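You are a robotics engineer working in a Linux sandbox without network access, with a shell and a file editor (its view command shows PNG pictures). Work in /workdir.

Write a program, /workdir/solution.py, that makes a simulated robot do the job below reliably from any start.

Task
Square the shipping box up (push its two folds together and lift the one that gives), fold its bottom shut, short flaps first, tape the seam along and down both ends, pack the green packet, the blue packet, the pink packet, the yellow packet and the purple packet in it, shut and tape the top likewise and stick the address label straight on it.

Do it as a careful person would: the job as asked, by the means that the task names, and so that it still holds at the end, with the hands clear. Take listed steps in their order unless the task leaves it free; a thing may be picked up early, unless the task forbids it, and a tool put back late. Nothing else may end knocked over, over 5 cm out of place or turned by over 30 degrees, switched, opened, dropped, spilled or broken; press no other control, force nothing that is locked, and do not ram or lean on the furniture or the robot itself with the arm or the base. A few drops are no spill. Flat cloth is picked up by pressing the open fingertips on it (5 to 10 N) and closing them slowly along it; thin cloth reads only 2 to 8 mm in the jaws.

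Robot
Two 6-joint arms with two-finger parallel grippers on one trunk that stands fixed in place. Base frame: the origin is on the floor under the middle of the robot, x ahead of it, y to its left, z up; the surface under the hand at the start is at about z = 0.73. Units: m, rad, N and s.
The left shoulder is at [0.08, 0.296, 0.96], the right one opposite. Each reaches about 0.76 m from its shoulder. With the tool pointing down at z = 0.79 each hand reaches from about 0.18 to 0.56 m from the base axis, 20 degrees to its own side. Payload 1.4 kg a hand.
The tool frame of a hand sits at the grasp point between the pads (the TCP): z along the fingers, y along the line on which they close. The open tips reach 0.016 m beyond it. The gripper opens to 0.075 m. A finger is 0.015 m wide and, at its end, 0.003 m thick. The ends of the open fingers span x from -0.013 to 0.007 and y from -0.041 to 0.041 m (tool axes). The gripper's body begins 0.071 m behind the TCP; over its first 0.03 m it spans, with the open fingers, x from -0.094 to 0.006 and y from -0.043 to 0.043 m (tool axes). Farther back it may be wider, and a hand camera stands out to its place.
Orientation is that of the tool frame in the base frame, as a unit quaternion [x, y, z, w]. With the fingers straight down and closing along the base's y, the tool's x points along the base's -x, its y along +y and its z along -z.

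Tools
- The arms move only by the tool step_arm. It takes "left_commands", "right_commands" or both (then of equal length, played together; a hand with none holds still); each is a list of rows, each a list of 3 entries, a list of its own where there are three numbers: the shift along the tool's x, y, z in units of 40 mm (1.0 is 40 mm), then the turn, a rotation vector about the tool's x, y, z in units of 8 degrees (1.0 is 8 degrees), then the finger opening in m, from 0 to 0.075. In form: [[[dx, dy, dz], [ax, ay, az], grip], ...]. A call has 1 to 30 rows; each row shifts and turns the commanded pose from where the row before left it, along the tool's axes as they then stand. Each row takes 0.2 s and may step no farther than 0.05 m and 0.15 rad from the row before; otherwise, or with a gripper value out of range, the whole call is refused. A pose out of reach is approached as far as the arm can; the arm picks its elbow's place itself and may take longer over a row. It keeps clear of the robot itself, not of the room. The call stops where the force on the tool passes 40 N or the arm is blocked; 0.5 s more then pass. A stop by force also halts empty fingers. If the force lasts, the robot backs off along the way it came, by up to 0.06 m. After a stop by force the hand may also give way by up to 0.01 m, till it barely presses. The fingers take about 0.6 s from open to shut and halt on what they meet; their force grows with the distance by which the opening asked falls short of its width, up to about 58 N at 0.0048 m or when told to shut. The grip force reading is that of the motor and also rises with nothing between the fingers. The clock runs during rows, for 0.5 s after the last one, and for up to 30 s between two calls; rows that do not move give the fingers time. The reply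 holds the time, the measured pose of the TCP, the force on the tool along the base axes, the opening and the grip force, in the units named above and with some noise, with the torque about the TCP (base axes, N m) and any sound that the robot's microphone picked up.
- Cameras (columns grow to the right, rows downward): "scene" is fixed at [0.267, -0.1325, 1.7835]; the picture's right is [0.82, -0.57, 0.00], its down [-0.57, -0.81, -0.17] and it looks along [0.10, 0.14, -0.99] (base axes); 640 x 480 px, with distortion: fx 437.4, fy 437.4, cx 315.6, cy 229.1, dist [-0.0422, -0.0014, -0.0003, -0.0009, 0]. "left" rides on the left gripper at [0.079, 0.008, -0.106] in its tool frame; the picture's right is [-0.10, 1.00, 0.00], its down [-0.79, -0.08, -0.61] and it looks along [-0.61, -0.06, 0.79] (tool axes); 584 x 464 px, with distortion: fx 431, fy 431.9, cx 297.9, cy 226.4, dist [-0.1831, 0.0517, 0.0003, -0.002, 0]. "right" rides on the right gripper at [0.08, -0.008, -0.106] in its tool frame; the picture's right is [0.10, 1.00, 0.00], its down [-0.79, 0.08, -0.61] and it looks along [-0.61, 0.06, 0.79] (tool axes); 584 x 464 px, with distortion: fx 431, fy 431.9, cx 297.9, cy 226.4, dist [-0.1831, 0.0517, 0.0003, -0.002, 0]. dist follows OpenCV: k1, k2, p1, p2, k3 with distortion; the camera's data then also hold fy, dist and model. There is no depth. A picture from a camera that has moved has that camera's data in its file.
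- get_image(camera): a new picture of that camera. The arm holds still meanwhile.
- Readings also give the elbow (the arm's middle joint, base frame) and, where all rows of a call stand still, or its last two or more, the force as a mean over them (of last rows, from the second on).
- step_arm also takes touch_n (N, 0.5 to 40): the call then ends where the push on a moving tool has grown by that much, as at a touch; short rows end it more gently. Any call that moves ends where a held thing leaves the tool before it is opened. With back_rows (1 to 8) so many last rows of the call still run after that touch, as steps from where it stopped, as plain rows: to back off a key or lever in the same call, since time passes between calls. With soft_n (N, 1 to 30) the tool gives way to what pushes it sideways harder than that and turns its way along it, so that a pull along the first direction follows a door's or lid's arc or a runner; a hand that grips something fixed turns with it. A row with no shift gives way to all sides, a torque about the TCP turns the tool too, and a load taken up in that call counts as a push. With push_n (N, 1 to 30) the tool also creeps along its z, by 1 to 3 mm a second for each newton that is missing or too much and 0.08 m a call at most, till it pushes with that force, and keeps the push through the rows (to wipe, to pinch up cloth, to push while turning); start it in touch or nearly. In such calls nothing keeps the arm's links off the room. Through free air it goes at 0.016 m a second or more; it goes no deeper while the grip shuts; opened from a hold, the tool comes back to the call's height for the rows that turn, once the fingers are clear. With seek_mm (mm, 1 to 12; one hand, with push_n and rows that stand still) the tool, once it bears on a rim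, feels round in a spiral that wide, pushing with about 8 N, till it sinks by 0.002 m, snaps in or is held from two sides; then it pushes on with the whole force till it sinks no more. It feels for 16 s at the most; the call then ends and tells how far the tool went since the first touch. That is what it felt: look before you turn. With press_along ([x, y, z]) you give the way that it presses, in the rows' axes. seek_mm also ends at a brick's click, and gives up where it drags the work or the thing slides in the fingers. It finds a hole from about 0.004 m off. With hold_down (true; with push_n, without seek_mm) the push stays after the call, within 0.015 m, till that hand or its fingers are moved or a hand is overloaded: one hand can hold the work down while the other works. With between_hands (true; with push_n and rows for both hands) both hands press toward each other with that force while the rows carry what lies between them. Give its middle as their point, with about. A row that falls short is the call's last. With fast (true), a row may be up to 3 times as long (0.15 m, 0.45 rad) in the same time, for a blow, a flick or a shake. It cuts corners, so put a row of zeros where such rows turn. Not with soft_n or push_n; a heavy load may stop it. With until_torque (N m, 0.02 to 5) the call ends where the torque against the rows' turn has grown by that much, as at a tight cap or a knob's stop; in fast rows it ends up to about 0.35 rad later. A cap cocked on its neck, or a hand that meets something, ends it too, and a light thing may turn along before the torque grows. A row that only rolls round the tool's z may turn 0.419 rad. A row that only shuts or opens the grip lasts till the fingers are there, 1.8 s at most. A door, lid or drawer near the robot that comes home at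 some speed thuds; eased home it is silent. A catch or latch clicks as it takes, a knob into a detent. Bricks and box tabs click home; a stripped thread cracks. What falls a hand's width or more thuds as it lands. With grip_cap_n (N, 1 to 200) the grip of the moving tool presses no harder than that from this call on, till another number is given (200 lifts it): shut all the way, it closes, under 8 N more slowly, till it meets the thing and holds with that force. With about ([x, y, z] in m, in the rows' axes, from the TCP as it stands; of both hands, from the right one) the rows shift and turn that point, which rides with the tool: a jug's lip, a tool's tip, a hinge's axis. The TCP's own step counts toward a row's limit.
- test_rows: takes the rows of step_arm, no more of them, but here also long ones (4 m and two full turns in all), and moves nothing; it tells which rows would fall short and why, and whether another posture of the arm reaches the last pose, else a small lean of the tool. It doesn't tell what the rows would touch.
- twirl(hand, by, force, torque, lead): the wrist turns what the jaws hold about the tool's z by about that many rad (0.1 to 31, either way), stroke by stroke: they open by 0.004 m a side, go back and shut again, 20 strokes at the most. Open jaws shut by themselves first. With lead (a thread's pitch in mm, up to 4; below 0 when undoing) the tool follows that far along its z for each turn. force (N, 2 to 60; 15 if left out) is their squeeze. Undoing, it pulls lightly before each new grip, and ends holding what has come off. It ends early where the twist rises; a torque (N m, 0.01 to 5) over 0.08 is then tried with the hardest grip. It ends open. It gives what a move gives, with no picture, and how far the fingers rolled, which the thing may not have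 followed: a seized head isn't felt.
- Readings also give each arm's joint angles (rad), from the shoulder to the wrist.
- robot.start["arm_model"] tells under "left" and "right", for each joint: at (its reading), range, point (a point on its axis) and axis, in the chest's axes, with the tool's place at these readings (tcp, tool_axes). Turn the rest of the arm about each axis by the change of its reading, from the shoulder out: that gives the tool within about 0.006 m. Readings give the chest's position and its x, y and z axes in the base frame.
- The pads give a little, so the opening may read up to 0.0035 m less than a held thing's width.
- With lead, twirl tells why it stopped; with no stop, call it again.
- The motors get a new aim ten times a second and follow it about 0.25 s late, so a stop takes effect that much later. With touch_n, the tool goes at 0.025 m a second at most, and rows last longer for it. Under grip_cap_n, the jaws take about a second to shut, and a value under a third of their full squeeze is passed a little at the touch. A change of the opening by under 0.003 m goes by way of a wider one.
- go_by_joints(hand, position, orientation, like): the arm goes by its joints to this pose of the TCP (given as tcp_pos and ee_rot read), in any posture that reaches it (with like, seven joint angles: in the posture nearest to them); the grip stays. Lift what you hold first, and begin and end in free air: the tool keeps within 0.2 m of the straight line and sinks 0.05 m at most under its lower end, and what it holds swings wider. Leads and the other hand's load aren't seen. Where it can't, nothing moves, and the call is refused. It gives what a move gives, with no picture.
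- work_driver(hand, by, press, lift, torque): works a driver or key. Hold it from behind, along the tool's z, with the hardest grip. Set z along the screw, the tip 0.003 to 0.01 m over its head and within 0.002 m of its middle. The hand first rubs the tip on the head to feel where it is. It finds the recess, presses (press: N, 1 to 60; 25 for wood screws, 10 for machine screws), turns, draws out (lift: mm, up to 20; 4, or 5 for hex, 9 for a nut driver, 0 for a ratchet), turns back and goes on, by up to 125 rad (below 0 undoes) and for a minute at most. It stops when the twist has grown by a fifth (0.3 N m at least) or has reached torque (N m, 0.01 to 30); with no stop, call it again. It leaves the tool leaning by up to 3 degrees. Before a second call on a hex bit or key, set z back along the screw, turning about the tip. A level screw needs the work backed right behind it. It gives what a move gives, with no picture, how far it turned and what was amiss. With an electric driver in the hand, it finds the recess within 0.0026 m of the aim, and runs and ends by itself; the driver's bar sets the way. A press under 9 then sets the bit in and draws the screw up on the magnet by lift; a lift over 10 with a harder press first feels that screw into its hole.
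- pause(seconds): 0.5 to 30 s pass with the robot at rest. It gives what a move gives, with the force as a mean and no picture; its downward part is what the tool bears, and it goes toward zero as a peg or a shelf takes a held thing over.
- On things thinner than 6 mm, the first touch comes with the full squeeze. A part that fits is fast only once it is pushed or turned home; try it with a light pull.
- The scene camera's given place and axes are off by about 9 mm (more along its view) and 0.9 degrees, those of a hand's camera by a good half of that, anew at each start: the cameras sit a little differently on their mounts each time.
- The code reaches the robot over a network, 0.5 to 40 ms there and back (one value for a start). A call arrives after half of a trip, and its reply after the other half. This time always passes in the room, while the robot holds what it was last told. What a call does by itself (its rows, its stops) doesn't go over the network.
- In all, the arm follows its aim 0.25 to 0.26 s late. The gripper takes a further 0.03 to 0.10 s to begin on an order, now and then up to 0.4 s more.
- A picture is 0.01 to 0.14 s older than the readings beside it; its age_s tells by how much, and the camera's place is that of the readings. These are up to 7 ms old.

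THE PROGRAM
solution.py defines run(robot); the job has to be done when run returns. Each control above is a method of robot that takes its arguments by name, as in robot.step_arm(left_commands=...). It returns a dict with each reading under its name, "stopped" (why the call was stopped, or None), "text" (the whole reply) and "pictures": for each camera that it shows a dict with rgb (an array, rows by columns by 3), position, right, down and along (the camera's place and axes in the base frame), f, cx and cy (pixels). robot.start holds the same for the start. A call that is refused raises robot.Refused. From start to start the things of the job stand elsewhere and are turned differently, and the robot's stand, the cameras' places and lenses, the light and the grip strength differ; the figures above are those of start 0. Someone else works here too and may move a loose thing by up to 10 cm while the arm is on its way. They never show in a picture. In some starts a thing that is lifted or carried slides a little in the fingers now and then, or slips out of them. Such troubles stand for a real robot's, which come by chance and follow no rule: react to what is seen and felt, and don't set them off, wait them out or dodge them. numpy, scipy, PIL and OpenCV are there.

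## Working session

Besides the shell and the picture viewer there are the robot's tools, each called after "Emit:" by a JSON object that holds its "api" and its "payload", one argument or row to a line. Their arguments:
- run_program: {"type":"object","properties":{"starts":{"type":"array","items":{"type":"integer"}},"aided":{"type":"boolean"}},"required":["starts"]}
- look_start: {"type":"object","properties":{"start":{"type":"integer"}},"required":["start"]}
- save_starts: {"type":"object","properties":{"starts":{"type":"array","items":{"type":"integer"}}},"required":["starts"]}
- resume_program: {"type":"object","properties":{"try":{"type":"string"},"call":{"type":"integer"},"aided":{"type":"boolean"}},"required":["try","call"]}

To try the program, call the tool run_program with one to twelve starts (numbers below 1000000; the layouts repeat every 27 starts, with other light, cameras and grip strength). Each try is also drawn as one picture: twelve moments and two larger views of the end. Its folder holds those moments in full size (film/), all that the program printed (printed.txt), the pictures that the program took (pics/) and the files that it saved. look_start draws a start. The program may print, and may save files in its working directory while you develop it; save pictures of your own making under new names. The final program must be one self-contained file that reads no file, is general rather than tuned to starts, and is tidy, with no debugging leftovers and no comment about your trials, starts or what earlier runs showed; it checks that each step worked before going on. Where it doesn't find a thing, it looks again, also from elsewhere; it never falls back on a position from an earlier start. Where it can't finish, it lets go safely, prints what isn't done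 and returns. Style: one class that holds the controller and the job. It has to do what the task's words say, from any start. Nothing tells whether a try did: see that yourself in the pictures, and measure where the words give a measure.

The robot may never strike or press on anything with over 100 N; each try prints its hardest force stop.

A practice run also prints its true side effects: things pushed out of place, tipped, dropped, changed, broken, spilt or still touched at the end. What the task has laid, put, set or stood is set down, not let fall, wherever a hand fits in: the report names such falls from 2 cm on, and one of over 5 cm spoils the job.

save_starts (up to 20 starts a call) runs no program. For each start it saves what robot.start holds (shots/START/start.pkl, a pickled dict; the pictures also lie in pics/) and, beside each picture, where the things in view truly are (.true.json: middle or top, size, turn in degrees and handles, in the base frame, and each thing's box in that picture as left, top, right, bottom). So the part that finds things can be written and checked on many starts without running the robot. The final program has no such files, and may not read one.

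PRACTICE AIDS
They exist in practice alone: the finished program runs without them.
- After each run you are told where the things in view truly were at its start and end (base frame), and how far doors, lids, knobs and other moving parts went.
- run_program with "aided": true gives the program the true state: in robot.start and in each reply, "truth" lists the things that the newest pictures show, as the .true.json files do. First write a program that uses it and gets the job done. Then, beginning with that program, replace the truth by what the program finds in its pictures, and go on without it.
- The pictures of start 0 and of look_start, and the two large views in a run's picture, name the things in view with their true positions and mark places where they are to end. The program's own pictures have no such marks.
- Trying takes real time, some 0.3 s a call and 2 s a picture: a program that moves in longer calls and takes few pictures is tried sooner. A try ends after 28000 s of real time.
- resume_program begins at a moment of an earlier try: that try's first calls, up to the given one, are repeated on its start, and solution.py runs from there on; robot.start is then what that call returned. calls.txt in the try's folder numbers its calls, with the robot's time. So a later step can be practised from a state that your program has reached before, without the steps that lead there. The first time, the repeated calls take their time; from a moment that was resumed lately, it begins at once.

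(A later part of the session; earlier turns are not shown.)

```bash
cd /workdir; cat src/30_calib.py src/40_box.py src/45_square.py
```

```text
    # ---------------------------------------------------------------- cameras

    def camera_pose(self, name, q=None):
        place, rot = self.mount[name]
        if name == "scene":
            return place, rot
        tcp, tool = self.pose_at(name, self.joints(name) if q is None else q)
        return tcp + tool @ place, tool @ rot

    def look(self, name):
        """A new picture, with the calibrated place of its camera."""
        place, rot = self.camera_pose(name)
        return dict(name=name, rgb=np.ascontiguousarray(self.robot.get_image(camera=name)["pictures"][name]["rgb"]),
                    place=place, rot=rot, q=None if name == "scene" else self.joints(name))

    def project(self, view, points):
        """Pixels of points; those behind the camera or far outside its lens come out negative."""
        matrix, (k1, k2, p1, p2, _) = self.lens[view["name"]]
        local = (points - view["place"]) @ view["rot"]
        depth = np.maximum(local[..., 2], 1e-3)
        x, y = local[..., 0] / depth, local[..., 1] / depth
        r2 = x * x + y * y
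        gain = 1 + k1 * r2 + k2 * r2 * r2
        u = (x * gain + 2 * p1 * x * y + p2 * (r2 + 2 * x * x)) * matrix[0, 0] + matrix[0, 2]
        v = (y * gain + 2 * p2 * x * y + p1 * (r2 + 2 * y * y)) * matrix[1, 1] + matrix[1, 2]
        return np.where((r2 < 1.5)[..., None], np.stack([u, v], -1), -99.0)

    def undistort(self, view, pixels):
        matrix, dist = self.lens[view["name"]]
        pixels = np.asarray(pixels, float).reshape(-1, 1, 2)
        return cv2.undistortPointsIter(pixels, matrix, dist, None, None, (3, 30, 1e-6))[:, 0]

    def rays(self, view, pixels):
        flat = self.undistort(view, pixels)
        rays = np.c_[flat, np.ones(len(flat))] @ view["rot"].T
        return rays / np.linalg.norm(rays, axis=1)[:, None]

    def on_plane(self, view, pixels, height):
        rays = self.rays(view, pixels)
        return view["place"] + rays * ((height - view["place"][2]) / rays[:, 2:])

    def clear_of_gripper(self, view):
        """Mask of the pixels that the open gripper does not cover."""
        mask = np.full(view["rgb"].shape[:2], 255, np.uint8)
        if view["name"] in HANDS:
            place, rot = self.mount[view["name"]]
            own = dict(name=view["name"], place=place, rot=rot)
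            hulls = [[(x, s * y, z) for x, y, z in ((0.012, 0.033, 0.02), (0.012, 0.048, 0.02), (-0.02, 0.033, 0.02),
                                                   (0.012, 0.062, -0.06), (-0.07, 0.033, -0.07), (0.012, 0.033, -0.07),
                                                   (-0.07, 0.09, -0.07))] for s in (1, -1)]
            for hull in hulls:
                pixels = self.project(own, np.array(hull))
                cv2.fillConvexPoly(mask, cv2.convexHull(pixels[pixels[:, 1] > 0].astype(np.int32)), 0)
            mask[int(0.77 * len(mask)):] = 0
        return mask

    # ---------------------------------------------------------------- calibration

    def find_tracks(self, views):
        """Features seen in three or more views: rows of (view, point, x, y) and a first guess of the points."""
        sift, matcher = cv2.SIFT_create(1500, contrastThreshold=0.012, enable_precise_upscale=True), cv2.BFMatcher()
        found = []
        for view in views:
            grey = cv2.cvtColor(view["rgb"], cv2.COLOR_RGB2GRAY)
            keys, codes = sift.detectAndCompute(grey, self.clear_of_gripper(view))
            found.append((self.undistort(view, [key.pt for key in keys]), np.sqrt(codes / codes.sum(1)[:, None])))
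        parent = {}

        def root(node):
            while parent.setdefault(node, node) != node:
                node = parent[node]
            return node

        for i, (flat_i, codes_i) in enumerate(found):
            for k, (flat_k, codes_k) in enumerate(found[:i]):
                pairs = np.array([(a.queryIdx, a.trainIdx) for a, b in matcher.knnMatch(codes_i, codes_k, k=2)
                                  if a.distance < 0.75 * b.distance])
                if len(pairs) < 10:
                    continue
                good = cv2.findEssentialMat(flat_i[pairs[:, 0]], flat_k[pairs[:, 1]], np.eye(3), cv2.RANSAC, 0.999, 0.0025)[1]
                if good is not None and good.sum() >= 10:
                    for a, b in pairs[good[:, 0] > 0]:
                        parent[root((i, a))] = root((k, b))
        groups = {}
        for node in list(parent):
            groups.setdefault(root(node), []).append(node)
        rows, points = [], []
        for group in groups.values():
            if len(group) < 3 or len({i for i, _ in group}) < len(group):
                continue
            rays = np.array([unit(views[i]["rot"] @ np.r_[found[i][0][a], 1]) for i, a in group])
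            eyes = np.array([views[i]["place"] for i, _ in group])
            across = np.eye(3) - rays[:, :, None] * rays[:, None]
            if np.linalg.eigvalsh(across.sum(0))[0] < 0.03:
                continue
            point = np.linalg.solve(across.sum(0), np.einsum("nij,nj->i", across, eyes))
            agree = np.sum((point - eyes) * rays, 1) / np.linalg.norm(point - eyes, axis=1)
            if 0.65 < point[2] < 1.15 and agree.min() > np.cos(0.14):
                rows += [(i, len(points), *found[i][0][a]) for i, a in group]
                points.append(point)
        return np.array(rows), np.array(points)

    def adjust(self, views, rows, points):
        """Bundle adjustment for the joints' offsets and the cameras' mounts. Returns good features per view."""
        count = len(views)
        cam, pt, seen = rows[:, 0].astype(int), rows[:, 1].astype(int), rows[:, 2:]
        places, rots = np.array([v["place"] for v in views]), np.array([v["rot"] for v in views])
        given = dict(self.mount)
        slot = {"left": 6 * count, "right": 6 * count + 12, "scene": 6 * count + 24}
        arm_spread = np.r_[np.radians([1.5, 0.7, 0.7, 2.5, 2.5, 3.0]), 0.004, 0.004, 0.007, np.radians([0.35] * 3)]
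        spread = np.r_[arm_spread, arm_spread, [0.01] * 3, np.radians([0.8] * 3)]
        unknown = np.zeros(30)
        for i in range(30):
            arm = points[pt] - places[cam]
            local = np.einsum("nji,nj->ni", rots[cam], arm)
            error = (local[:, :2] / local[:, 2:] - seen) * 430
            lens = np.zeros((len(local), 2, 3))
            lens[:, 0, 0] = lens[:, 1, 1] = 430 / local[:, 2]
            lens[:, :, 2] = -430 * local[:, :2] / local[:, 2:] ** 2
            by_point = lens @ rots[cam].transpose(0, 2, 1)
            by_cam = np.concatenate([-by_point, by_point @ skew(arm)], 2)
            size = np.linalg.norm(error, axis=1)
            scale = max(0.5, 20 * 0.78 ** i)
            weight = (1 / (1 + (size / scale) ** 2) / scale ** 2)[:, None, None]
            normal, slope = np.zeros((6 * count + 30, 6 * count + 30)), np.zeros(6 * count + 30)
            point_normal, point_slope = np.tile(np.eye(3) * 100, (len(points), 1, 1)), np.zeros((len(points), 3))
            np.add.at(point_normal, pt, weight * by_point.transpose(0, 2, 1) @ by_point)
            np.add.at(point_slope, pt, np.einsum("nij,ni->nj", by_point * weight, error))
            link = np.zeros((count + 5, len(points), 6, 3))
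            link[cam, pt] = weight * by_cam.transpose(0, 2, 1) @ by_point
            for k, view in enumerate(views):
                name, own = view["name"], slice(6 * k, 6 * k + 6)
                jac = (by_cam * np.sqrt(weight))[cam == k].reshape(-1, 6)
                normal[own, own] += jac.T @ jac
                slope[own] += jac.T @ (error * np.sqrt(weight[:, 0]))[cam == k].ravel()
                place, rot = self.camera_pose(name, view["q"])
                jac = np.zeros((6, len(slope)))
                jac[:, own] = np.eye(6)
                if name == "scene":
                    jac[:, slot[name]:] = -np.eye(6)
                    trust = np.full(6, 1e4)
                else:
                    _, tool, pivots, spins = self.forward(name, self.true_joints(name, view["q"]))
                    jac[:, slot[name]:slot[name] + 6] = -np.vstack([cross(spins, place - pivots).T, spins.T])
                    jac[:, slot[name] + 6:slot[name] + 12] = -np.kron(np.eye(2), tool)
                    trust = 1 / np.r_[[0.0007] * 3, np.radians([0.12] * 3)]
                jac *= trust[:, None]
                normal += jac.T @ jac
                slope += jac.T @ (np.r_[places[k] - place, turn_of(rots[k] @ rot.T)] * trust)
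            normal[-30:, -30:] += np.diag(spread ** -2.0)
            slope[-30:] += unknown / spread ** 2
            inverse = np.linalg.inv(point_normal)
            reduced = (link @ inverse).transpose(0, 2, 1, 3).reshape(len(slope), -1)
            link = link.transpose(0, 2, 1, 3).reshape(len(slope), -1)
            step = -np.linalg.solve(normal - reduced @ link.T, slope - reduced @ point_slope.ravel())
            points = points - np.einsum("nij,nj->ni", inverse, point_slope + (link.T @ step).reshape(-1, 3))
            moves = step[:-30].reshape(-1, 6)
            places, rots = places + moves[:, :3], Rotation.from_rotvec(moves[:, 3:]).as_matrix() @ rots
            unknown += step[-30:]
            self.offset = {"left": unknown[:6].copy(), "right": unknown[12:18].copy()}
            for name, change in (("left", unknown[6:12]), ("right", unknown[18:24]), ("scene", unknown[24:])):
                self.mount[name] = (given[name][0] + change[:3], turn(change[3:]) @ given[name][1])
        for view, place, rot in zip(views, places, rots):
            view["place"], view["rot"] = place, rot
        return np.bincount(cam[size < 1.5], minlength=count)

    def calibrate(self):
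        """Look at the table from many postures and work out where the hands and the cameras truly are."""
        self.swing(left=PARK, right=PARK)
        views = [self.look("scene")]
        for hand in HANDS:
            for q in TOUR - np.eye(6)[0] * (0.3 if hand == "left" else 0.0):
                self.swing(**{hand: q})
                views.append(self.look(hand))
            self.swing(**{hand: PARK})
        self.adjust(views, *self.find_tracks(views))
        return views

    def shift_frame(self, rot, shift, views=()):
        """Restate the arms, the scene camera and the views in a frame moved by rot and shift."""
        self.base = (rot @ self.base[0], rot @ self.base[1] + shift)
        self.mount["scene"] = (rot @ self.mount["scene"][0] + shift, rot @ self.mount["scene"][1])
        for view in views:
            view["place"], view["rot"] = rot @ view["place"] + shift, rot @ view["rot"]


    # ---------------------------------------------------------------- the box's shape

    @staticmethod
    def panels(box):
        """Blocks of the four walls, the bottom's flaps and the top's. Axes: along the crease, away from it, outward."""
        lean = np.array([-np.cos(np.radians(box.skew)), np.sin(np.radians(box.skew)), 0])
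        side = np.array([lean[1], -lean[0], 0])
        along, outward = np.array([lean, -lean, X, -X]), np.array([side, -side, -Y, Y])
        middle = np.array([X * LENGTH, -X * LENGTH, -lean * WIDTH, lean * WIDTH]) / 2 + outward * CARD / 2
        span = np.array([WIDTH, WIDTH, LENGTH, LENGTH]) / 2
        blocks = [(middle[i], np.column_stack([along[i], Z, outward[i]]), (span[i], HALF_HEIGHT[i], CARD / 2)) for i in range(4)]
        for end, up in enumerate((-Z, Z)):
            for i, angle in enumerate(np.radians(box.flaps[end])):
                away, face = up * np.cos(angle) - outward[i] * np.sin(angle), outward[i] * np.cos(angle) + up * np.sin(angle)
                blocks.append((middle[i] + up * HALF_HEIGHT[i] + away * FLAP / 2, np.column_stack([along[i], away, face]),
                               (span[i] - 0.003, FLAP / 2, CARD / 2)))
        return [(box.centre + box.rot @ centre, box.rot @ rot, np.array(half)) for centre, rot, half in blocks]

    # ---------------------------------------------------------------- squaring

    @staticmethod
    def flat_frame(box):
        """The point on the table under the flat box's left fold, and axes that run ahead, to the left and up."""
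        frame = about(Z, heading(box.rot[:, 0]) - 90)
        return np.r_[box.centre[:2], TABLE] + frame @ Y * (LENGTH + WIDTH) / 2, frame

    def slide_flat(self, origin, frame):
        """Press on the flat box with both hands and draw it over the table."""
        start = self.flat_frame(self.box)
        routes = {}
        for hand, y in (("left", -0.04), ("right", -0.25)):
            def route(*angles):
                return [touch(o + f @ [-0.03, y, z], f @ leaning(*angles), 0.0, -Z * push) for (o, f), z, push in (
                    (start, 0.04, 0), (start, 0.018, 0), (start, 0.009, 3), ((origin, frame), 0.009, 3), ((origin, frame), 0.04, 0))]
            choice = self.choose(hand, route, [0, -20, -40], [40, 30, 40], first=[15, 0 if hand == "left" else 20, 0])
            self.travel(hand, choice.path[0], 0.0)
            routes[hand] = choice.route
        for k, speed in ((1, 0.08), (2, 0.02), (3, 0.05), (4, 0.06)):
            self.move(speed, **{hand: route[k] for hand, route in routes.items()})

    def tips(self, hand):
        place, rot = self.pose(hand)
        return place + rot[:, 2] * 0.015

    def span(self):
        return np.linalg.norm(self.tips("left") - self.tips("right"))

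    @staticmethod
    def fold_ways(frame, left, right, force, skew=0.0, down=0.0):
        """Waypoints for shut fingertips on the two folds, pushing them together."""
        push = unit(left - right) * force
        opened = np.clip((skew - 20) / 100, 0, 1.1)
        return dict(left=touch(left, frame @ leaning(10, -27 - 13 * opened, 15), 0.0, -push - Z * down),
                    right=touch(right, frame @ leaning(24 - 4 * opened, 29 + opened, -18), 0.0, push - Z * down))

    def move_both(self, speed, steps):
        self.move(speed, **{hand: [step[hand] for step in steps] for hand in HANDS})

    def square_once(self, height, spot):
        """Push the folds together, lift them till the walls give, and open the box beyond square. False if it stayed flat."""
        origin, frame = self.flat_frame(self.box)

        def flat(out, lifts, force=0.0, down=0.0):
            return self.fold_ways(frame, origin + frame @ [0.0, out, lifts[0]],
                                  origin + frame @ [0.0, -LENGTH - WIDTH - out, lifts[1]], force, 0, down)

        def arc(skew, tilt, force, out=0.0):
            long = LENGTH * np.array([0, np.cos(np.radians(tilt)), np.sin(np.radians(tilt))])
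            short = WIDTH * np.array([0, -np.cos(np.radians(skew - tilt)), np.sin(np.radians(skew - tilt))])
            share = np.clip((skew - 30) / 60, 0, 1)
            hinge = origin + frame @ [0.0, -LENGTH, 0.0045] + share * np.r_[spot - (origin - frame[:, 1] * LENGTH / 2)[:2], 0]
            apart = unit(long - short) * out
            return self.fold_ways(frame, hinge + frame @ (long + apart * [1, 1, 0]), hinge + frame @ (short - apart), force, skew)

        for hand, way in flat(0.012, (0.03, 0.03)).items():
            self.travel(hand, self.posture(hand, *way[:2]), 0.0)
        self.move_both(0.02, [flat(0.012, (0.002, 0.002), down=2)])
        level = np.array([self.tips(hand)[2] for hand in HANDS]) - TABLE + [0.0, height]
        self.move_both(0.02, [flat(0.012, level + 0.001), flat(0.003, level, 1), flat(0.003, level, 5)])
        self.say('level', level, [self.tips(hand)[2] - TABLE for hand in HANDS], self.span())
        if self.span() > 0.395:
            self.move_both(0.04, [flat(0.003, level + [0.03, 0.026], 7)])
        if self.span() > 0.395:
            self.move_both(0.1, [flat(0.003, level + [0.03, 0.026], 12)])
            before = self.span()
            self.move_both(0.1, [flat(0.003, level + [0.03, 0.026], 27)] * 2); true_box(self, ())
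            self.move_both(0.05, [arc(27, 11, 22), arc(38, 14, 11)]); true_box(self, ())
            self.say('span', before, self.span())
            if 0.33 < self.span() < before - 0.008:
                self.move_both(0.09, [arc(55, 16, 6), arc(75, 19, 4), arc(95, 23, 3), arc(115, 28, 3), arc(135, 33, 4)]); true_box(self, ())
                self.state = self.robot.pause(seconds=8); true_box(self, ())
                away = arc(88, 0.7, 0, 0.035)
                self.move_both(0.09, [arc(120, 26, 2), arc(108, 17, 1.5), arc(96, 6, 1), arc(90, 0.7, 0.3), away,
                                      {hand: way._replace(place=way.place + Z * 0.02) for hand, way in away.items()}])
                return True
            if self.span() > 0.33:
                self.move_both(0.06, [flat(0.003, level + 0.01, 5), flat(0.003, level + 0.001, 2), flat(0.014, level + 0.003)])
        self.move_both(0.08, [flat(0.014, (0.04, 0.04))])
        return False
```

```bash
cd /workdir; cat src/50_turn.py src/55_flaps.py src/60_gun.py
```

```text
    # ---------------------------------------------------------------- turning the box

    def set_on_table(self, box, lift=0.0):
        """The same box with its lowest corner on the table, or so far above it."""
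        lowest = min(centre[2] - np.abs(rot[2]) @ half for centre, rot, half in self.panels(box))
        return box._replace(centre=box.centre + Z * (TABLE + lift - lowest))

    def side_for(self, hand, pair):
        """Of two facing walls or flaps, the one on that hand's side."""
        return max(pair, key=lambda index: SIDE[hand] * self.panels(self.box)[index][0][1])

    def plan_turn(self, pair, spot, swing, roll, driver, raised=0.0, spins=(-180, 180)):
        """Routes that hold the box between two walls as in a lathe, roll it, swing it round and set it down at a spot.

        The driver's open fingertips roll it; the other hand's shut fingers are a pivot.
        """
        box = self.box
        axis = self.panels(box)[self.side_for("left", pair)][1][:, 2]
        shares = np.r_[0, 0, np.linspace(0, 1, 7), 1, 1]
        lifts = np.r_[0, 0, [0.03] * 7, 0, 0]
        outs = np.r_[0.025, [0] * 9, 0.025]
        states = [self.set_on_table(box._replace(centre=box.centre + (np.r_[spot, 0] - box.centre) * share,
                                                 rot=about(Z, swing * share) @ about(axis, roll * share) @ box.rot), up)
                  for share, up in zip(shares, lifts)]
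        scenes = [self.blocks(state) for state in states]

        def grips(hand):
            for state, share, out in zip(states, shares, outs):
                centre, rot, _ = self.panels(state)[self.side_for(hand, pair)]
                yield centre + rot[:, 2] * (CARD / 2 + out) + rot[:, 1] * raised, rot, share

        def drive(held, spin, *leans):
            return [touch(point, rot @ about(Z, spin) @ about(Y, 180 + np.interp(share, [0, 1], leans)), OPEN)
                    for point, rot, share in held]

        def pivot(held, spin, across, down):
            return [touch(point, about(Z, heading(-rot[:, 2]) + across) @ about(Y, 90 + down) @ about(Z, spin), 0.0)
                    for point, rot, _ in held]

        return states, {
            driver: self.choose(driver, partial(drive, list(grips(driver))), [spins[0], -42, -42], [spins[1], 42, 42], scenes),
            OTHER[driver]: self.choose(OTHER[driver], partial(pivot, list(grips(OTHER[driver]))), [-110, -35, 0], [110, 35, 40],
                                       scenes)}

    def turn_box(self, states, choices, squeeze=7.0):
        routes = {hand: choice.route for hand, choice in choices.items()}
        for hand, choice in choices.items():
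            self.travel(hand, choice.path[0], choice.route[0].opening)
        pressed = {hand: [way._replace(push=unit(far.place + far.rot[:, 2] * 0.015 - way.place - way.rot[:, 2] * 0.015) * squeeze)
                          for way, far in zip(routes[hand], routes[OTHER[hand]])] for hand in HANDS}
        self.move(0.04, **{hand: [routes[hand][1], pressed[hand][1]] for hand in HANDS}); slips(self)
        for part in (slice(2, 3), slice(3, 5), slice(5, 7), slice(7, 9), slice(9, 10)):
            self.move(0.08, **{hand: route[part] for hand, route in pressed.items()}); slips(self)
        self.move(0.05, **{hand: route[-2:] for hand, route in routes.items()})
        self.box = states[-1]

    def steer_box(self, spot, swing):
        """Pinch an upright long flap and slide the box to a spot, swinging it round."""
        box = self.box
        states = [box._replace(centre=box.centre + np.r_[spot - box.centre[:2], 0] * share, rot=about(Z, swing * share) @ box.rot)
                  for share in np.r_[0, np.linspace(0, 1, 5), 1]]

        def route(index, spin, along, lean):
            ways = []
            for state, depth in zip(states, [-0.025] + [0.02] * 5 + [-0.025]):
                centre, rot, _ = self.panels(state)[4 + 4 * self.upper_end() + index]
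                tool = axes(-rot[:, 1], rot[:, 2] * spin) @ about(Y, lean)
                ways.append(touch(centre + rot @ [along, FLAP / 2 - depth, 0], tool, 0.04))
            return ways

        scenes = [self.blocks(state) for state in states]
        hand, choice = max(((hand, self.choose(hand, partial(route, index, spin), [-0.08, -60], [0.08, 60], scenes, tries=50))
                            for hand in HANDS for index in (2, 3) for spin in (1, -1)), key=lambda found: found[1].score)
        self.say("steer", hand, choice.score, choice.values)
        self.travel(hand, choice.path[0], 0.04)
        self.move(0.07, **{hand: choice.route[1]})
        self.fingers(4, **{hand: 0.0})
        self.move(0.1, wait=1, **{hand: [way._replace(opening=0.0) for way in choice.route[2:-1]]})
        self.fingers(3, **{hand: 0.04})
        self.move(0.1, **{hand: choice.route[-1]})
        self.box = states[-1]

    # ---------------------------------------------------------------- flaps

    def upper_end(self):
        return int(self.box.rot[2, 2] > 0)

    def seam(self):
        """The middle of the box's upper face, and axes along the seam (away and to the left), across it and up."""
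        along = self.box.rot[:, 0] * np.sign(self.box.rot[:, 0] @ [1, 1, 0])
        return self.box.centre + Z * (HALF_HEIGHT[2] + CARD / 2), about(Z, heading(along))

    def with_flaps(self, angles):
        """The box with some of its upper flaps (index -> angle) set anew."""
        flaps = self.box.flaps.astype(float)
        for index, angle in angles.items():
            flaps[self.upper_end(), index] = angle
        return self.box._replace(flaps=flaps)

    def fold_tracks(self, pair, onward):
        """States of the box as two facing flaps fold together, and for each hand the point of its flap and the push on it.

        The pushes cancel. They trail the flaps' turn, so that the flap that stands more upright bears the greater moment.
        """
        angles = (0, 0, 14, 30, 48, *onward)
        states = [self.with_flaps(dict.fromkeys(pair, angle)) for angle in angles]
        tracks = {hand: [] for hand in HANDS}
        for k, (state, angle) in enumerate(zip(states, angles)):
            for hand in HANDS:
                centre, rot, half = self.panels(state)[4 + 4 * self.upper_end() + self.side_for(hand, pair)]
                push = rot @ [0, np.interp(angle, [0, 30, 60, 100], [0.1, 0.5, 0.5, 0.0]), -1] * np.interp(angle, *CREASE)
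                reach = REACH[pair[0]]
                tracks[hand].append((centre + rot @ [0, reach - FLAP / 2, 0.003 if k else 0.025], push * 2 * half[0] / reach))
        return states, tracks

    def plan_fold(self, hand, pair, states, track, others):
        """A route on which the shut fingertips follow a track on their flap."""
        outward = self.panels(self.box)[self.side_for(hand, pair)][1][:, 2]
        along = cross(Z, outward)
        angles = np.array([state.flaps[self.upper_end(), self.side_for(hand, pair)] for state in states])

        def route(spin, twist, *leans):
            inward, sideways = np.interp(angles, [0, 92, 145], leans[:3]), np.interp(angles, [0, 92, 145], leans[3:])
            return [touch(point, about(outward, sideways[k]) @ about(along, inward[k]) @ axes(-Z, along)
                          @ about(Z, spin + twist * angles[k] / angles[-1]), 0.0, push) for k, (point, push) in enumerate(track)]

        scenes, plans = [self.blocks(state) for state in states], []
        for spin in (165, 90, 150, 0, -90):
            plans.append(self.choose(hand, route, [spin - 45, -40, 40, 10, -15, -45, -45, -30], [spin + 45, 40, 70, 60, 40, 45, 45, 30],
                                     scenes, others, first=[spin, 0, 50, 38, 12, 0, 0, 0], tries=250))
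            if plans[-1].score > 0.85:
                break
        return max(plans, key=lambda plan: plan.score)

    def plan_short(self, deepest):
        """Routes for both hands; the first keeps to its own side of the box."""
        states, tracks = self.fold_tracks((0, 1), (72, 92, (92 + deepest) / 2, deepest))
        middle, frame = self.seam()
        fence = np.array([(*middle + frame @ [0.016, b, h], 0, 0) for b in np.arange(-0.08, 0.09, 0.02) for h in np.arange(0, 0.2, 0.02)])
        right = self.plan_fold("right", (0, 1), states, tracks["right"], [fence] * len(states))
        return dict(right=right, left=self.plan_fold("left", (0, 1), states, tracks["left"], [self.body("right", q, 0.0) for q in right.path]))

    def fold_short(self, deepest=144, hold=10):
        """Fold both short flaps and hold them overbent till they stay."""
        plans = self.plan_short(deepest)
        self.say("short", *[(plan.score, plan.values) for plan in plans.values()])
        for hand, plan in plans.items():
            self.travel(hand, plan.path[0], 0.0)
        for part in (slice(1, 5), slice(5, None)):
            self.move(0.07, **{hand: plan.route[part] for hand, plan in plans.items()}); true_box(self, ())
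        self.state = self.robot.pause(seconds=hold); true_box(self, ())
        self.move(0.1, **{hand: [way._replace(push=np.zeros(3)) for way in plan.route[-2:3:-1]] for hand, plan in plans.items()}); true_box(self, ())

    def astride(self, point, slant, pitch, push=np.zeros(3), opening=0.0, tilt=0.0):
        """The right hand with its right fingertip on a point and the other, raised by a tilt, toward the far side of the seam."""
        tool = self.seam()[1] @ about(Z, slant) @ about(X, tilt) @ about(Y, 90 + pitch)
        return touch(point + tool[:, 1] * opening / 2, tool, opening, np.r_[push, cross(tool @ [0, -opening / 2, 0.015], push)])

    def plan_long(self):
        """Routes for both hands; the right one ends with its fingers spread on both flaps, clear of the tape's start.

        Fingertips stick on card, so the hand tilts to lift the one that travels as the fingers spread.
        """
        states, tracks = self.fold_tracks((2, 3), (68, 90, 90, 90, 90))
        along = self.seam()[1][:, 0]
        shares = [state.flaps[self.upper_end(), self.side_for("right", (2, 3))] / 90 for state in states]
        openings, tilts = [0.0] * (len(states) - 2) + [SPREAD] * 2, [0] * (len(states) - 3) + [10, 10, 0]

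        def route(shift, slant, pitch, first_slant, first_pitch):
            return [self.astride(point + along * shift, np.interp(share, [0, 1], [first_slant, slant]),
                                 np.interp(share, [0, 1], [first_pitch, pitch]), push * (1 + 0.015 * tilt), opening, tilt)
                    for (point, push), share, opening, tilt in zip(tracks["right"], shares, openings, tilts)]

        right = self.choose("right", route, [0.0, 42, 42, 55, 10], [0.08, 54, 75, 90, 25], [self.blocks(state) for state in states],
                            [None] * (len(states) - 1) + [self.gun_sweep(slice(5))], first=[0.05, 50, 62, 65, 18], tries=400,
                            cost=np.array([1, 0.003, 0.008, 0, 0]))
        left = self.plan_fold("left", (2, 3), states, [(point + along * right.values[0], push) for point, push in tracks["left"]],
                              [self.body("right", q, opening) for q, opening in zip(right.path, openings)])
        return left, right

    def fold_long(self):
        """Fold both long flaps and leave the right hand holding them."""
        left, right = self.plan_long()
        self.say("long", left.score, left.values, right.score, right.values)
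        self.travel("right", right.path[0], 0.0)
        self.travel("left", left.path[0], 0.0)
        for part in (slice(1, 5), slice(5, 7)):
            self.move(0.06, left=left.route[part], right=right.route[part]); true_box(self, ())
        shut, spread = right.route[7:9]
        self.move(0.06, right=[Way(*(a + (b - a) * share for a, b in zip(shut, spread))) for share in np.minimum(np.arange(8) / 5, 1)]); astraddle(self)
        self.move(0.06, right=self.bear_down("right", right.route[-1], 13.5)); astraddle(self)
        off = left.route[-1]._replace(push=np.zeros(3))
        self.move(0.06, left=[off, off._replace(place=off.place - off.rot[:, 2] * 0.02 + Z * 0.01)]); astraddle(self)

    # ---------------------------------------------------------------- the tape gun

    @staticmethod
    def gun_blocks(centre, rot):
        return [(centre + rot @ middle, rot, np.array(half)) for middle, half in GUN_PARTS]

    def set_gun(self, centre, rot):
        self.gun = (centre, rot)
        self.things["gun"] = self.gun_blocks(centre, rot)

    @staticmethod
    def gun_grasp(lean, backward):
        """The TCP and the tool's axes in the gun's frame."""
        return touch(HANDLE, leaning(lean, 0, 180 * backward))[:2]

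    def set_held(self, held):
        """Note how the left hand holds the gun."""
        self.held = held
        ring = np.array([(np.cos(a), np.sin(a), 0) for a in np.arange(0, 6.28, 0.524)])
        outline = np.vstack([ROLL + ring * ROLL_RADIUS, [(0.1, -0.05, 0), (0.127, -0.026, 0), (-0.02, -0.035, 0)]])
        points = np.vstack([outline + Z * GUN_HEIGHT, outline - Z * GUN_HEIGHT])
        want = np.minimum(BERTH, 0.06 * np.linalg.norm((points - ROLLER)[:, :2], axis=1))
        balls = np.vstack([np.c_[points, 0 * want, want], [(*ROLLER + Z * z, ROLLER_RADIUS, 0) for z in (-0.018, 0.018)],
                           [(u, -0.0175, 0, 0.016, 0.01) for u in (-0.14, -0.11, -0.08)]])
        balls[:, :3] = (balls[:, :3] - held[0]) @ held[1]
        self.cargo["left"] = balls
        self.load["left"] = (GUN_MASS, (GUN_BALANCE - held[0]) @ held[1])

    def gun_way(self, place, rot, point=np.zeros(3), push=np.zeros(3)):
        """The waypoint that brings a point of the held gun to a place, pushing there."""
        arm = rot @ (point - self.held[0])
        return Way(place - arm, rot @ self.held[1], None, np.r_[push, np.cross(arm, push)])

    def gun_pose(self):
        place, tool = self.pose("left")
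        rot = tool @ self.held[1].T
        return place - rot @ self.held[0], rot

    def grasp_route(self, centre, rot, lean, backward):
        place, tool = self.gun_grasp(lean, backward)
        return [Way(centre + rot @ place + Z * height, rot @ tool, 0.05) for height in (0.07, 0.0)]

    def take_gun(self, lean, backward):
        centre, rot = self.gun
        over, down = self.grasp_route(centre, rot, lean, backward)
        self.travel("left", self.posture("left", *over[:2]), 0.05)
        self.move(0.08, left=down)
        self.fingers(5, left=0.0)
        place, tool = self.pose("left")
        held = rot.T @ (place - centre)
        held[1] = HANDLE[1]
        self.set_held((held, axes(rot.T @ tool[:, 2] * [1, 0, 1], -Y if backward else Y)))
        del self.things["gun"]
        self.move(0.05, left=self.gun_way(centre + Z * 0.05, rot))

    def lay_gun(self, centre, rot):
        over = self.gun_way(centre + Z * 0.05, rot)
        self.travel("left", self.posture("left", *over[:2]), speed=0.15)
        self.move(0.06, left=self.gun_way(centre + Z * 0.012, rot))
        self.move(0.02, left=self.gun_way(centre - Z * 0.002, rot))
        centre, rot = self.gun_pose()
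        self.load["left"], self.cargo["left"] = None, np.zeros((0, 5))
        self.fingers(2, left=0.0)
        self.fingers(4, left=0.05)
        place, tool = self.target("left")
        self.move(0.08, left=Way(place + Z * 0.07, tool))
        self.set_gun(np.r_[centre[:2], TABLE + GUN_HEIGHT], about(Z, heading(rot[:, 0])))

    def park_gun(self, left_of):
        """Move the gun to a place to the left of the work where it can be taken either way round."""
        self.gun_home = home, home_rot = self.gun
        nearest = (home + home_rot @ [-0.155, 0, 0])[0] - 0.01
        outline = np.array([(-0.155, -0.03, 0), (-0.02, -0.05, 0), (-0.02, 0.06, 0), (0.09, 0.06, 0), (0.153, -0.063, 0)])

        def pose(x, y, yaw):
            rot = about(Z, yaw)
            corners = outline @ rot.T
            return np.array([nearest + x - corners[:, 0].min(), left_of + y - corners[:, 1].min(), home[2]]), rot

        def route(lean, *rest):
            return (self.grasp_route(home, home_rot, lean, False) + self.grasp_route(*pose(*rest), lean, False)
                    + self.grasp_route(*pose(*rest), BACKWARD_LEAN, True))

        choice = self.choose("left", route, [0, -0.05, 0, -100], [45, 0.06, 0.08, -10], [self.blocks(but=["gun"])] * 6,
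                             first=[20, 0.02, 0, -30], tries=400)
        self.say("park", choice.score, choice.values)
        self.gun_lean, self.gun_rest = choice.values[0], pose(*choice.values[1:])
        self.take_gun(self.gun_lean, False)
        self.lay_gun(*self.gun_rest)

    def return_gun(self):
        self.take_gun(self.gun_lean, False)
        self.lay_gun(*self.gun_home)
```

```bash
cd /workdir; cat src/65_tape.py src/70_pack.py src/75_label.py
```

```text
    # ---------------------------------------------------------------- taping

    def roller_way(self, along, height, tilt, normal=0.0, force=0.0):
        """The gun, nose down and tilted, with its roller on a point of the box; the surface's normal is turned from upright."""
        middle, frame = self.seam()
        outward = frame @ about(Y, normal) @ Z
        rot = frame @ about(Y, -tilt) @ np.column_stack([-Z, -X, Y])
        return self.gun_way(middle + frame @ [along, 0, height] + outward * ROLLER_RADIUS, rot, ROLLER, -outward * force)

    def tape_route(self):
        """The gun's poses from the near wall over the top to the far wall, the cut and the way back."""
        return [self.roller_way(*place) for place in (
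            (-END - 0.014, -TAIL, 0, -90), (-END, -TAIL, 0, -90), (-END, 0.008, 0, -90), (-END + 0.03, 0, 0), (-0.06, 0, 0),
            (0, 0, -10), (0.06, 0, -25), (0.085, 0, LAST_TILT), (END + 0.015, 0, LAST_TILT), (END, -TAIL, LAST_TILT, 90),
            (END + 0.02, -TAIL, CUT_TILT, 90), (END + 0.02, 0.015, CUT_TILT, 90))]

    def gun_sweep(self, part):
        """The balls that the left arm and the gun fill on a part of the taping route."""
        kept = self.held, self.load["left"], self.cargo["left"]
        self.set_held(self.gun_grasp(BACKWARD_LEAN, True))
        balls = np.vstack([self.body("left", self.inverse("left", *way[:2]), 0.022) for way in self.tape_route()[part]])
        self.held, self.load["left"], self.cargo["left"] = kept
        return balls

    def roller(self):
        """Where the roller's axle is, along the seam, across it and above it."""
        (middle, frame), (centre, rot) = self.seam(), self.gun_pose()
        return (centre + rot @ ROLLER - middle) @ frame

    def tape_seam(self):
        """Roll the tape up the near wall, along the seam and down the far wall, and cut it. The right hand holds the box."""
        way, (middle, frame) = self.roller_way, self.seam()

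        def roll(*ways, speed=0.05):
            self.move(speed, left=list(ways)); where(self)
            return str(self.state.get("heard"))

        def aside(along, *angles):
            return [self.astride(middle + frame @ [along, -0.062, height], *angles) for height in (0.025, 0.002)]

        hold = self.choose("right", aside, [-0.04, 40, 30], [0.03, 110, 70], others=[self.gun_sweep(slice(4, None))] * 2)
        self.say("hold", hold.score, hold.values)
        self.travel("left", self.posture("left", *self.tape_route()[0][:2]), speed=0.15)
        roll(way(-END, -TAIL, 0, -90), way(-END, -TAIL, 0, -90, WALL_PRESS), speed=0.03)
        roll(way(-END, -0.01, 0, -90, WALL_PRESS), way(-END, 0.008, 0, -90, 2.5), speed=0.04)
        if self.roller()[0] < -END:
            raise Setback("the roller didn't get onto the box")
        roll(way(-END + 0.03, 0, 0, 0, TOP_PRESS), way(-0.06, 0, 0, 0, TOP_PRESS))
        place, tool = self.target("right")
        self.move(0.12, right=[Way(place, tool), Way(place + Z * 0.02, tool), hold.route[0], self.bear_down("right", hold.route[1], 12)])
        roll(way(0, 0, -10, 0, TOP_PRESS), way(0.06, 0, -25, 0, TOP_PRESS), way(0.085, 0, LAST_TILT, 0, TOP_PRESS))
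        lead = self.roller()[0] - 0.085
        roll(way(END - lead, 0, LAST_TILT, 0, TOP_PRESS), way(END + 0.012 - lead, 0, LAST_TILT, 0, 4.5), speed=0.04)
        if self.roller()[2] > 0.003:
            raise Setback("the roller didn't get over the far edge")
        roll(way(END, -0.02, LAST_TILT, 90), way(END, -0.02, LAST_TILT, 90, WALL_PRESS), way(END, -TAIL, LAST_TILT, 90, WALL_PRESS), speed=0.04)
        roll(way(END, -TAIL, CUT_TILT, 90, 2.0), speed=0.04)
        roll(*self.tape_route()[-2:], speed=0.08)
        self.move(0.12, right=hold.route[::-1])

    # ---------------------------------------------------------------- packing

    def plan_pick(self, name, hand, pose, tries=100):
        """The best grasp across a packet's width, as upright as may be."""
        (centre, rot), (_, width, height) = pose, PACKETS[name]

        def route(spin, lean, off, side):
            tool = rot @ about(Z, spin + off) @ leaning(lean, side)
            point = centre + Z * (height / 2 - BITE) + tool[:, 2] * [0.008, 0.008, 0]
            return [touch(point + Z * up, tool, width + 0.022) for up in (0.045, 0.0)]

        scenes = [self.blocks(but=[name])] * 2
        return max((self.choose(hand, partial(route, spin), [-35, -18, -12], [52, 18, 12], scenes, first=[0, 0, 0],
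                                tries=tries, cost=np.array([0.003, 0.005, 0.01])) for spin in (0, 180)),
                   key=lambda choice: choice.score)

    def inside(self, along, across, height):
        middle, frame = self.seam()
        return np.r_[middle[:2], FLOOR] + frame @ [along, across, height]

    def plan_place(self, name, hand):
        """A way down into the box that ends with the packet's lowest edge on its slot, or as little above it as the hand allows."""
        (middle, frame), (_, width, height), (*slot, turned) = self.seam(), PACKETS[name], SLOTS[name]

        def route(spin, lean, side, yaw, across, hover, first_lean, first_side, *entry):
            lying = frame @ about(Z, turned + yaw)
            tool, first = (lying @ about(X, s) @ about(Y, -a) @ leaning(0, 0, spin) for a, s in ((lean, side), (first_lean, first_side)))
            edge = -Y * np.sign(side) * width / 2
            point = edge + about(X, side) @ (Z * (height - BITE) - edge) + X * 0.008 * np.sin(np.radians(lean))
            down, over = self.inside(*np.add(slot, [0, across, hover])) + lying @ point, middle + frame @ [*entry, FLAP + 0.05]
            twist = turn_of(first.T @ tool)
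            return [touch(over + (down - over) * share, first @ turn(twist * min(1.0, 1.5 * share)), width + 0.008)
                    for share in (0, 0.25, 0.5, 0.78, 1)]

        most = np.array([45, 28, 8, 0.004, 0.012, 45, 40, 0.06, 0.04])
        return max((self.choose(hand, partial(route, spin), -most * (np.arange(9) != 4), most, first=np.zeros(9), tries=800,
                                cost=np.array([0.001, 0.003, 0.005, 10, 5, 0.0005, 0.0005, 0.3, 0.3])) for spin in (0, 180)),
                   key=lambda choice: choice.score)

    def drag(self, name, places):
        """Press on a packet and draw it to where one of the hands that have a way into the box can grasp it."""
        (centre, rot, half), scene = self.things[name][0], self.blocks(but=[name])
        outline = np.array([(u, v, 0.5) for u in (-1, -0.5, 0, 0.5, 1) for v in (-1, 0, 1)]) * half @ rot.T + centre

        def free(shift):
            gaps = [self.gaps(outline + shift * share, scene).min() for share in np.linspace(0, 1, 7)]
            return min(gaps) > min(0.012, gaps[0] - 0.001) and self.on_table(centre + shift, 0.05)

        def route(shift, u, v, spin, yaw, lean, last_lean):
            point = centre + rot @ [u, v, half[2]]
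            return [touch(point + shift * share + Z * up, about(Z, yaw) @ about(Y, 180 - lean - (last_lean - lean) * share) @ about(Z, spin),
                          0.0, -Z * push)
                    for share, up, push in ((0, 0.025, 0), (0, 0.003, 0), (0, 0.001, 3.5), (0.5, 0.001, 3.5), (1, 0.001, 3.5), (1, 0.025, 0))]

        shifts = [about(Z, yaw) @ X * length for length in (0.04, 0.08, 0.12, 0.17) for yaw in range(0, 360, 20)]
        shifts = [shift for shift in shifts if shift[0] < 0.05 and free(shift)]
        worth = [max(self.plan_pick(name, hand, (centre + shift, rot), tries=24).score for hand in places) - np.linalg.norm(shift)
                 for shift in shifts]
        plans = []
        for k in np.argsort(worth)[::-1][:12]:
            for hand in HANDS:
                ahead = heading(centre - ARM_ROOT * [1, SIDE[hand], 1])
                plan = self.choose(hand, partial(route, shifts[k]), [-0.6 * half[0], -0.4 * half[1], -180, ahead - 60, 0, 0],
                                   [0.6 * half[0], 0.4 * half[1], 180, ahead + 60, 65, 65], tries=250, cost=np.array([4, 8, 0, 0, 0, 0]))
                plans.append((min(plan.score, 0.6), worth[k], hand, plan, shifts[k]))
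            if max(plan[0] for plan in plans) >= 0.6:
                break
        score, _, hand, plan, shift = max(plans, key=lambda plan: plan[:2], default=(0,) * 5)
        self.say("drag", name, hand, score, _, shift, plan and plan.values)
        if score < 0.25:
            raise Setback("the %s packet is out of reach" % name)
        self.travel(hand, plan.path[0], 0.0)
        self.move(0.025, **{hand: plan.route[1:3]})
        self.move(0.06, **{hand: plan.route[3:5] + [plan.route[4]._replace(push=np.zeros(3)), plan.route[5]]})
        self.things[name] = [(centre + shift, rot, half)]

    def carry(self, name, hand, pick, place):
        """Grasp a packet and set it down in the box. The loosened jaws let it turn flat as it meets its slot."""
        centre, rot, half = self.things[name][0]
        self.travel(hand, pick.path[0], pick.route[0].opening)
        self.move(0.06, **{hand: pick.route[1]})
        self.fingers(3, dict(grip_cap_n=22), **{hand: 0.0})
        tcp, tool = self.pose(hand)
        corners = np.array([(u, v, w) for u in (-1, 0, 1) for v in (-1, 1) for w in (-1, 1)]) * half @ rot.T + centre
        self.cargo[hand] = np.c_[(corners - tcp) @ tool, np.zeros((len(corners), 2))]
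        del self.things[name]
        self.move(0.08, **{hand: pick.route[0]._replace(opening=0.0)})
        self.travel(hand, place.path[0]); self.note(name)
        way_in = [way._replace(opening=0.0) for way in place.route]
        self.move(0.12, **{hand: way_in[1:-1]}); self.note(name)
        self.move(0.04, 1, dict(grip_cap_n=4), **{hand: way_in[-1]}); self.note(name)
        self.cargo[hand] = np.zeros((0, 5))
        self.move(0.1, 2, dict(grip_cap_n=200), **{hand: place.route[-1]}); self.note(name)
        if name == "green":
            self.shove(hand, place.route[-1].rot)
        self.move(0.14, **{hand: place.route[-2::-1]}); self.note(name)

    def shove(self, hand, tool):
        """Push the first packet against the near wall, where the hand can't set it down, by opening the fingers beside it."""
        for part in ([(0.008, 0.048, None), (-0.03, 0.048, 0.0)], [(-0.03, 0.017, 0.0), (-0.015, 0.017, 0.03), (-0.008, 0.017, OPEN)]):
            self.move(0.06, 1, **{hand: [touch(self.inside(0, across, height), tool, opening) for across, height, opening in part]}); self.note("green")

    def pack(self, name):
        places = {hand: self.plan_place(name, hand) for hand in HANDS}
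        self.say("places", name, [(place.score, place.values) for place in places.values()])
        places = {hand: place for hand, place in places.items() if place.score > 0.35}
        for _ in range(5):
            pose = self.find_packet(name)
            picks = {hand: self.plan_pick(name, hand, pose) for hand in places}
            hand = max(picks, key=lambda hand: min(picks[hand].score, places[hand].score + 0.2))
            self.say("pack", name, hand, picks[hand].score, picks[hand].values)
            if picks[hand].score > 0.5:
                self.travel(OTHER[hand], PARK)
                self.carry(name, hand, picks[hand], places[hand])
                centre, rot = self.find_packet(name)
                self.packed[name] = (self.box.rot.T @ (centre - self.box.centre), self.box.rot.T @ rot, self.things.pop(name)[0][2])
                return
            self.drag(name, places)
        raise Setback("the %s packet can't be grasped" % name)

    # ---------------------------------------------------------------- the label

    @staticmethod
    def nip(point, frame, pitch, roll, opening):
        """The jaws one above the other, pitched down along the frame's x, with the lower fingertip on a point."""
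        tool = frame @ about(Y, 90 + pitch) @ about(Z, roll)
        return touch(point + tool[:, 1] * np.sign(tool[2, 1]) * opening / 2, tool, opening)

    def take_label(self):
        """Pinch the end that overhangs the feeder and peel the label off. Returns the hand's pitch and roll."""
        centre, rot = self.label

        def route(roll, pitch):
            return [self.nip(centre + rot @ [along - LABEL[0] / 2, 0, height], rot, pitch, roll, opening) for along, height, opening in (
                (-0.025, -0.018, 0.045), (PINCH - 0.002, -0.02, 0.045), (PINCH - 0.001, -0.004, 0.02), (PINCH - 0.001, -0.002, 0.0),
                (PINCH + 0.02, 0.07, 0.0), (PINCH + 0.02, 0.13, 0.0))]

        roll, choice = max(((roll, self.choose("right", partial(route, roll), [38], [70], [self.blocks(but=["feeder"])] * 6, first=[40],
                                               tries=30, cost=0.01)) for roll in (90, -90)), key=lambda found: found[1].score)
        self.say("label", roll, choice.score, choice.values)
        self.travel("right", choice.path[0], 0.045)
        self.move(0.04, right=choice.route[1]); sheet(self, "right")
        self.move(0.03, right=choice.route[2]); sheet(self, "right")
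        self.move(0.03, 3, right=choice.route[3]); sheet(self, "right")
        self.move(0.04, right=choice.route[4]); sheet(self, "right")
        self.move(0.06, right=choice.route[5]); sheet(self, "right", "scene")
        return choice.values[0], roll

    def stick_label(self, pitch, roll):
        """Lay the label on the left flap, free end first, press that down, let go and pat it all over."""
        middle, frame = self.seam()
        spot, free = middle + frame @ [0, 0.041, 0], LABEL[0] - PINCH

        def lay(angle, back=0.0, up=0.0, opening=0.0):
            point = spot + frame @ (X * (LABEL[0] / 2 - back) - about(Y, angle) @ X * free + Z * up)
            return self.nip(point, frame, 40, roll, opening)

        def pats(*angles):
            return [touch(spot + frame @ [along, 0, up], frame @ leaning(*angles), 0.05) for along in (0.045, 0.022, 0.0, -0.022, -0.045)
                    for up in (0.012, 0.001)]

        self.travel("right", self.posture("right", *lay(55, up=0.04)[:2]), speed=0.15); sheet(self, "right", "scene")
        for angle in (55, 40, 20, 3):
            self.move(0.04, right=lay(angle)); sheet(self, "right")
        right = self.body("right", self.goal["right"], 0.02)
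        choice = self.choose("left", pats, [-30, -45, -15], [30, 10, 15], others=[right] * 4 + [None] * 6, first=[0, -15, 0])
        self.say("pat", choice.score, choice.values)
        down = [self.bear_down("left", way, 5) if k % 2 else way for k, way in enumerate(choice.route)]
        self.travel("left", choice.path[0], 0.05); sheet(self, "left")
        self.move(0.06, left=down[1:3][:1] + [choice.route[1]] + down[2:4]); sheet(self, "left", "right")
        self.move(0.05, 3, right=lay(3, opening=0.016)); sheet(self, "right")
        self.move(0.04, right=lay(3, 0.035, 0.004, 0.016)); sheet(self, "right")
        self.move(0.1, right=lay(3, 0.05, 0.05, 0.016)); sheet(self, "right")
        self.travel("right", PARK)
        for k in (4, 6, 8):
            self.move(0.08, left=[choice.route[k - 1], down[k - 2], down[k], down[k + 1]]); sheet(self)
        self.move(0.08, left=[choice.route[9], choice.route[8]]); sheet(self, "left")
```

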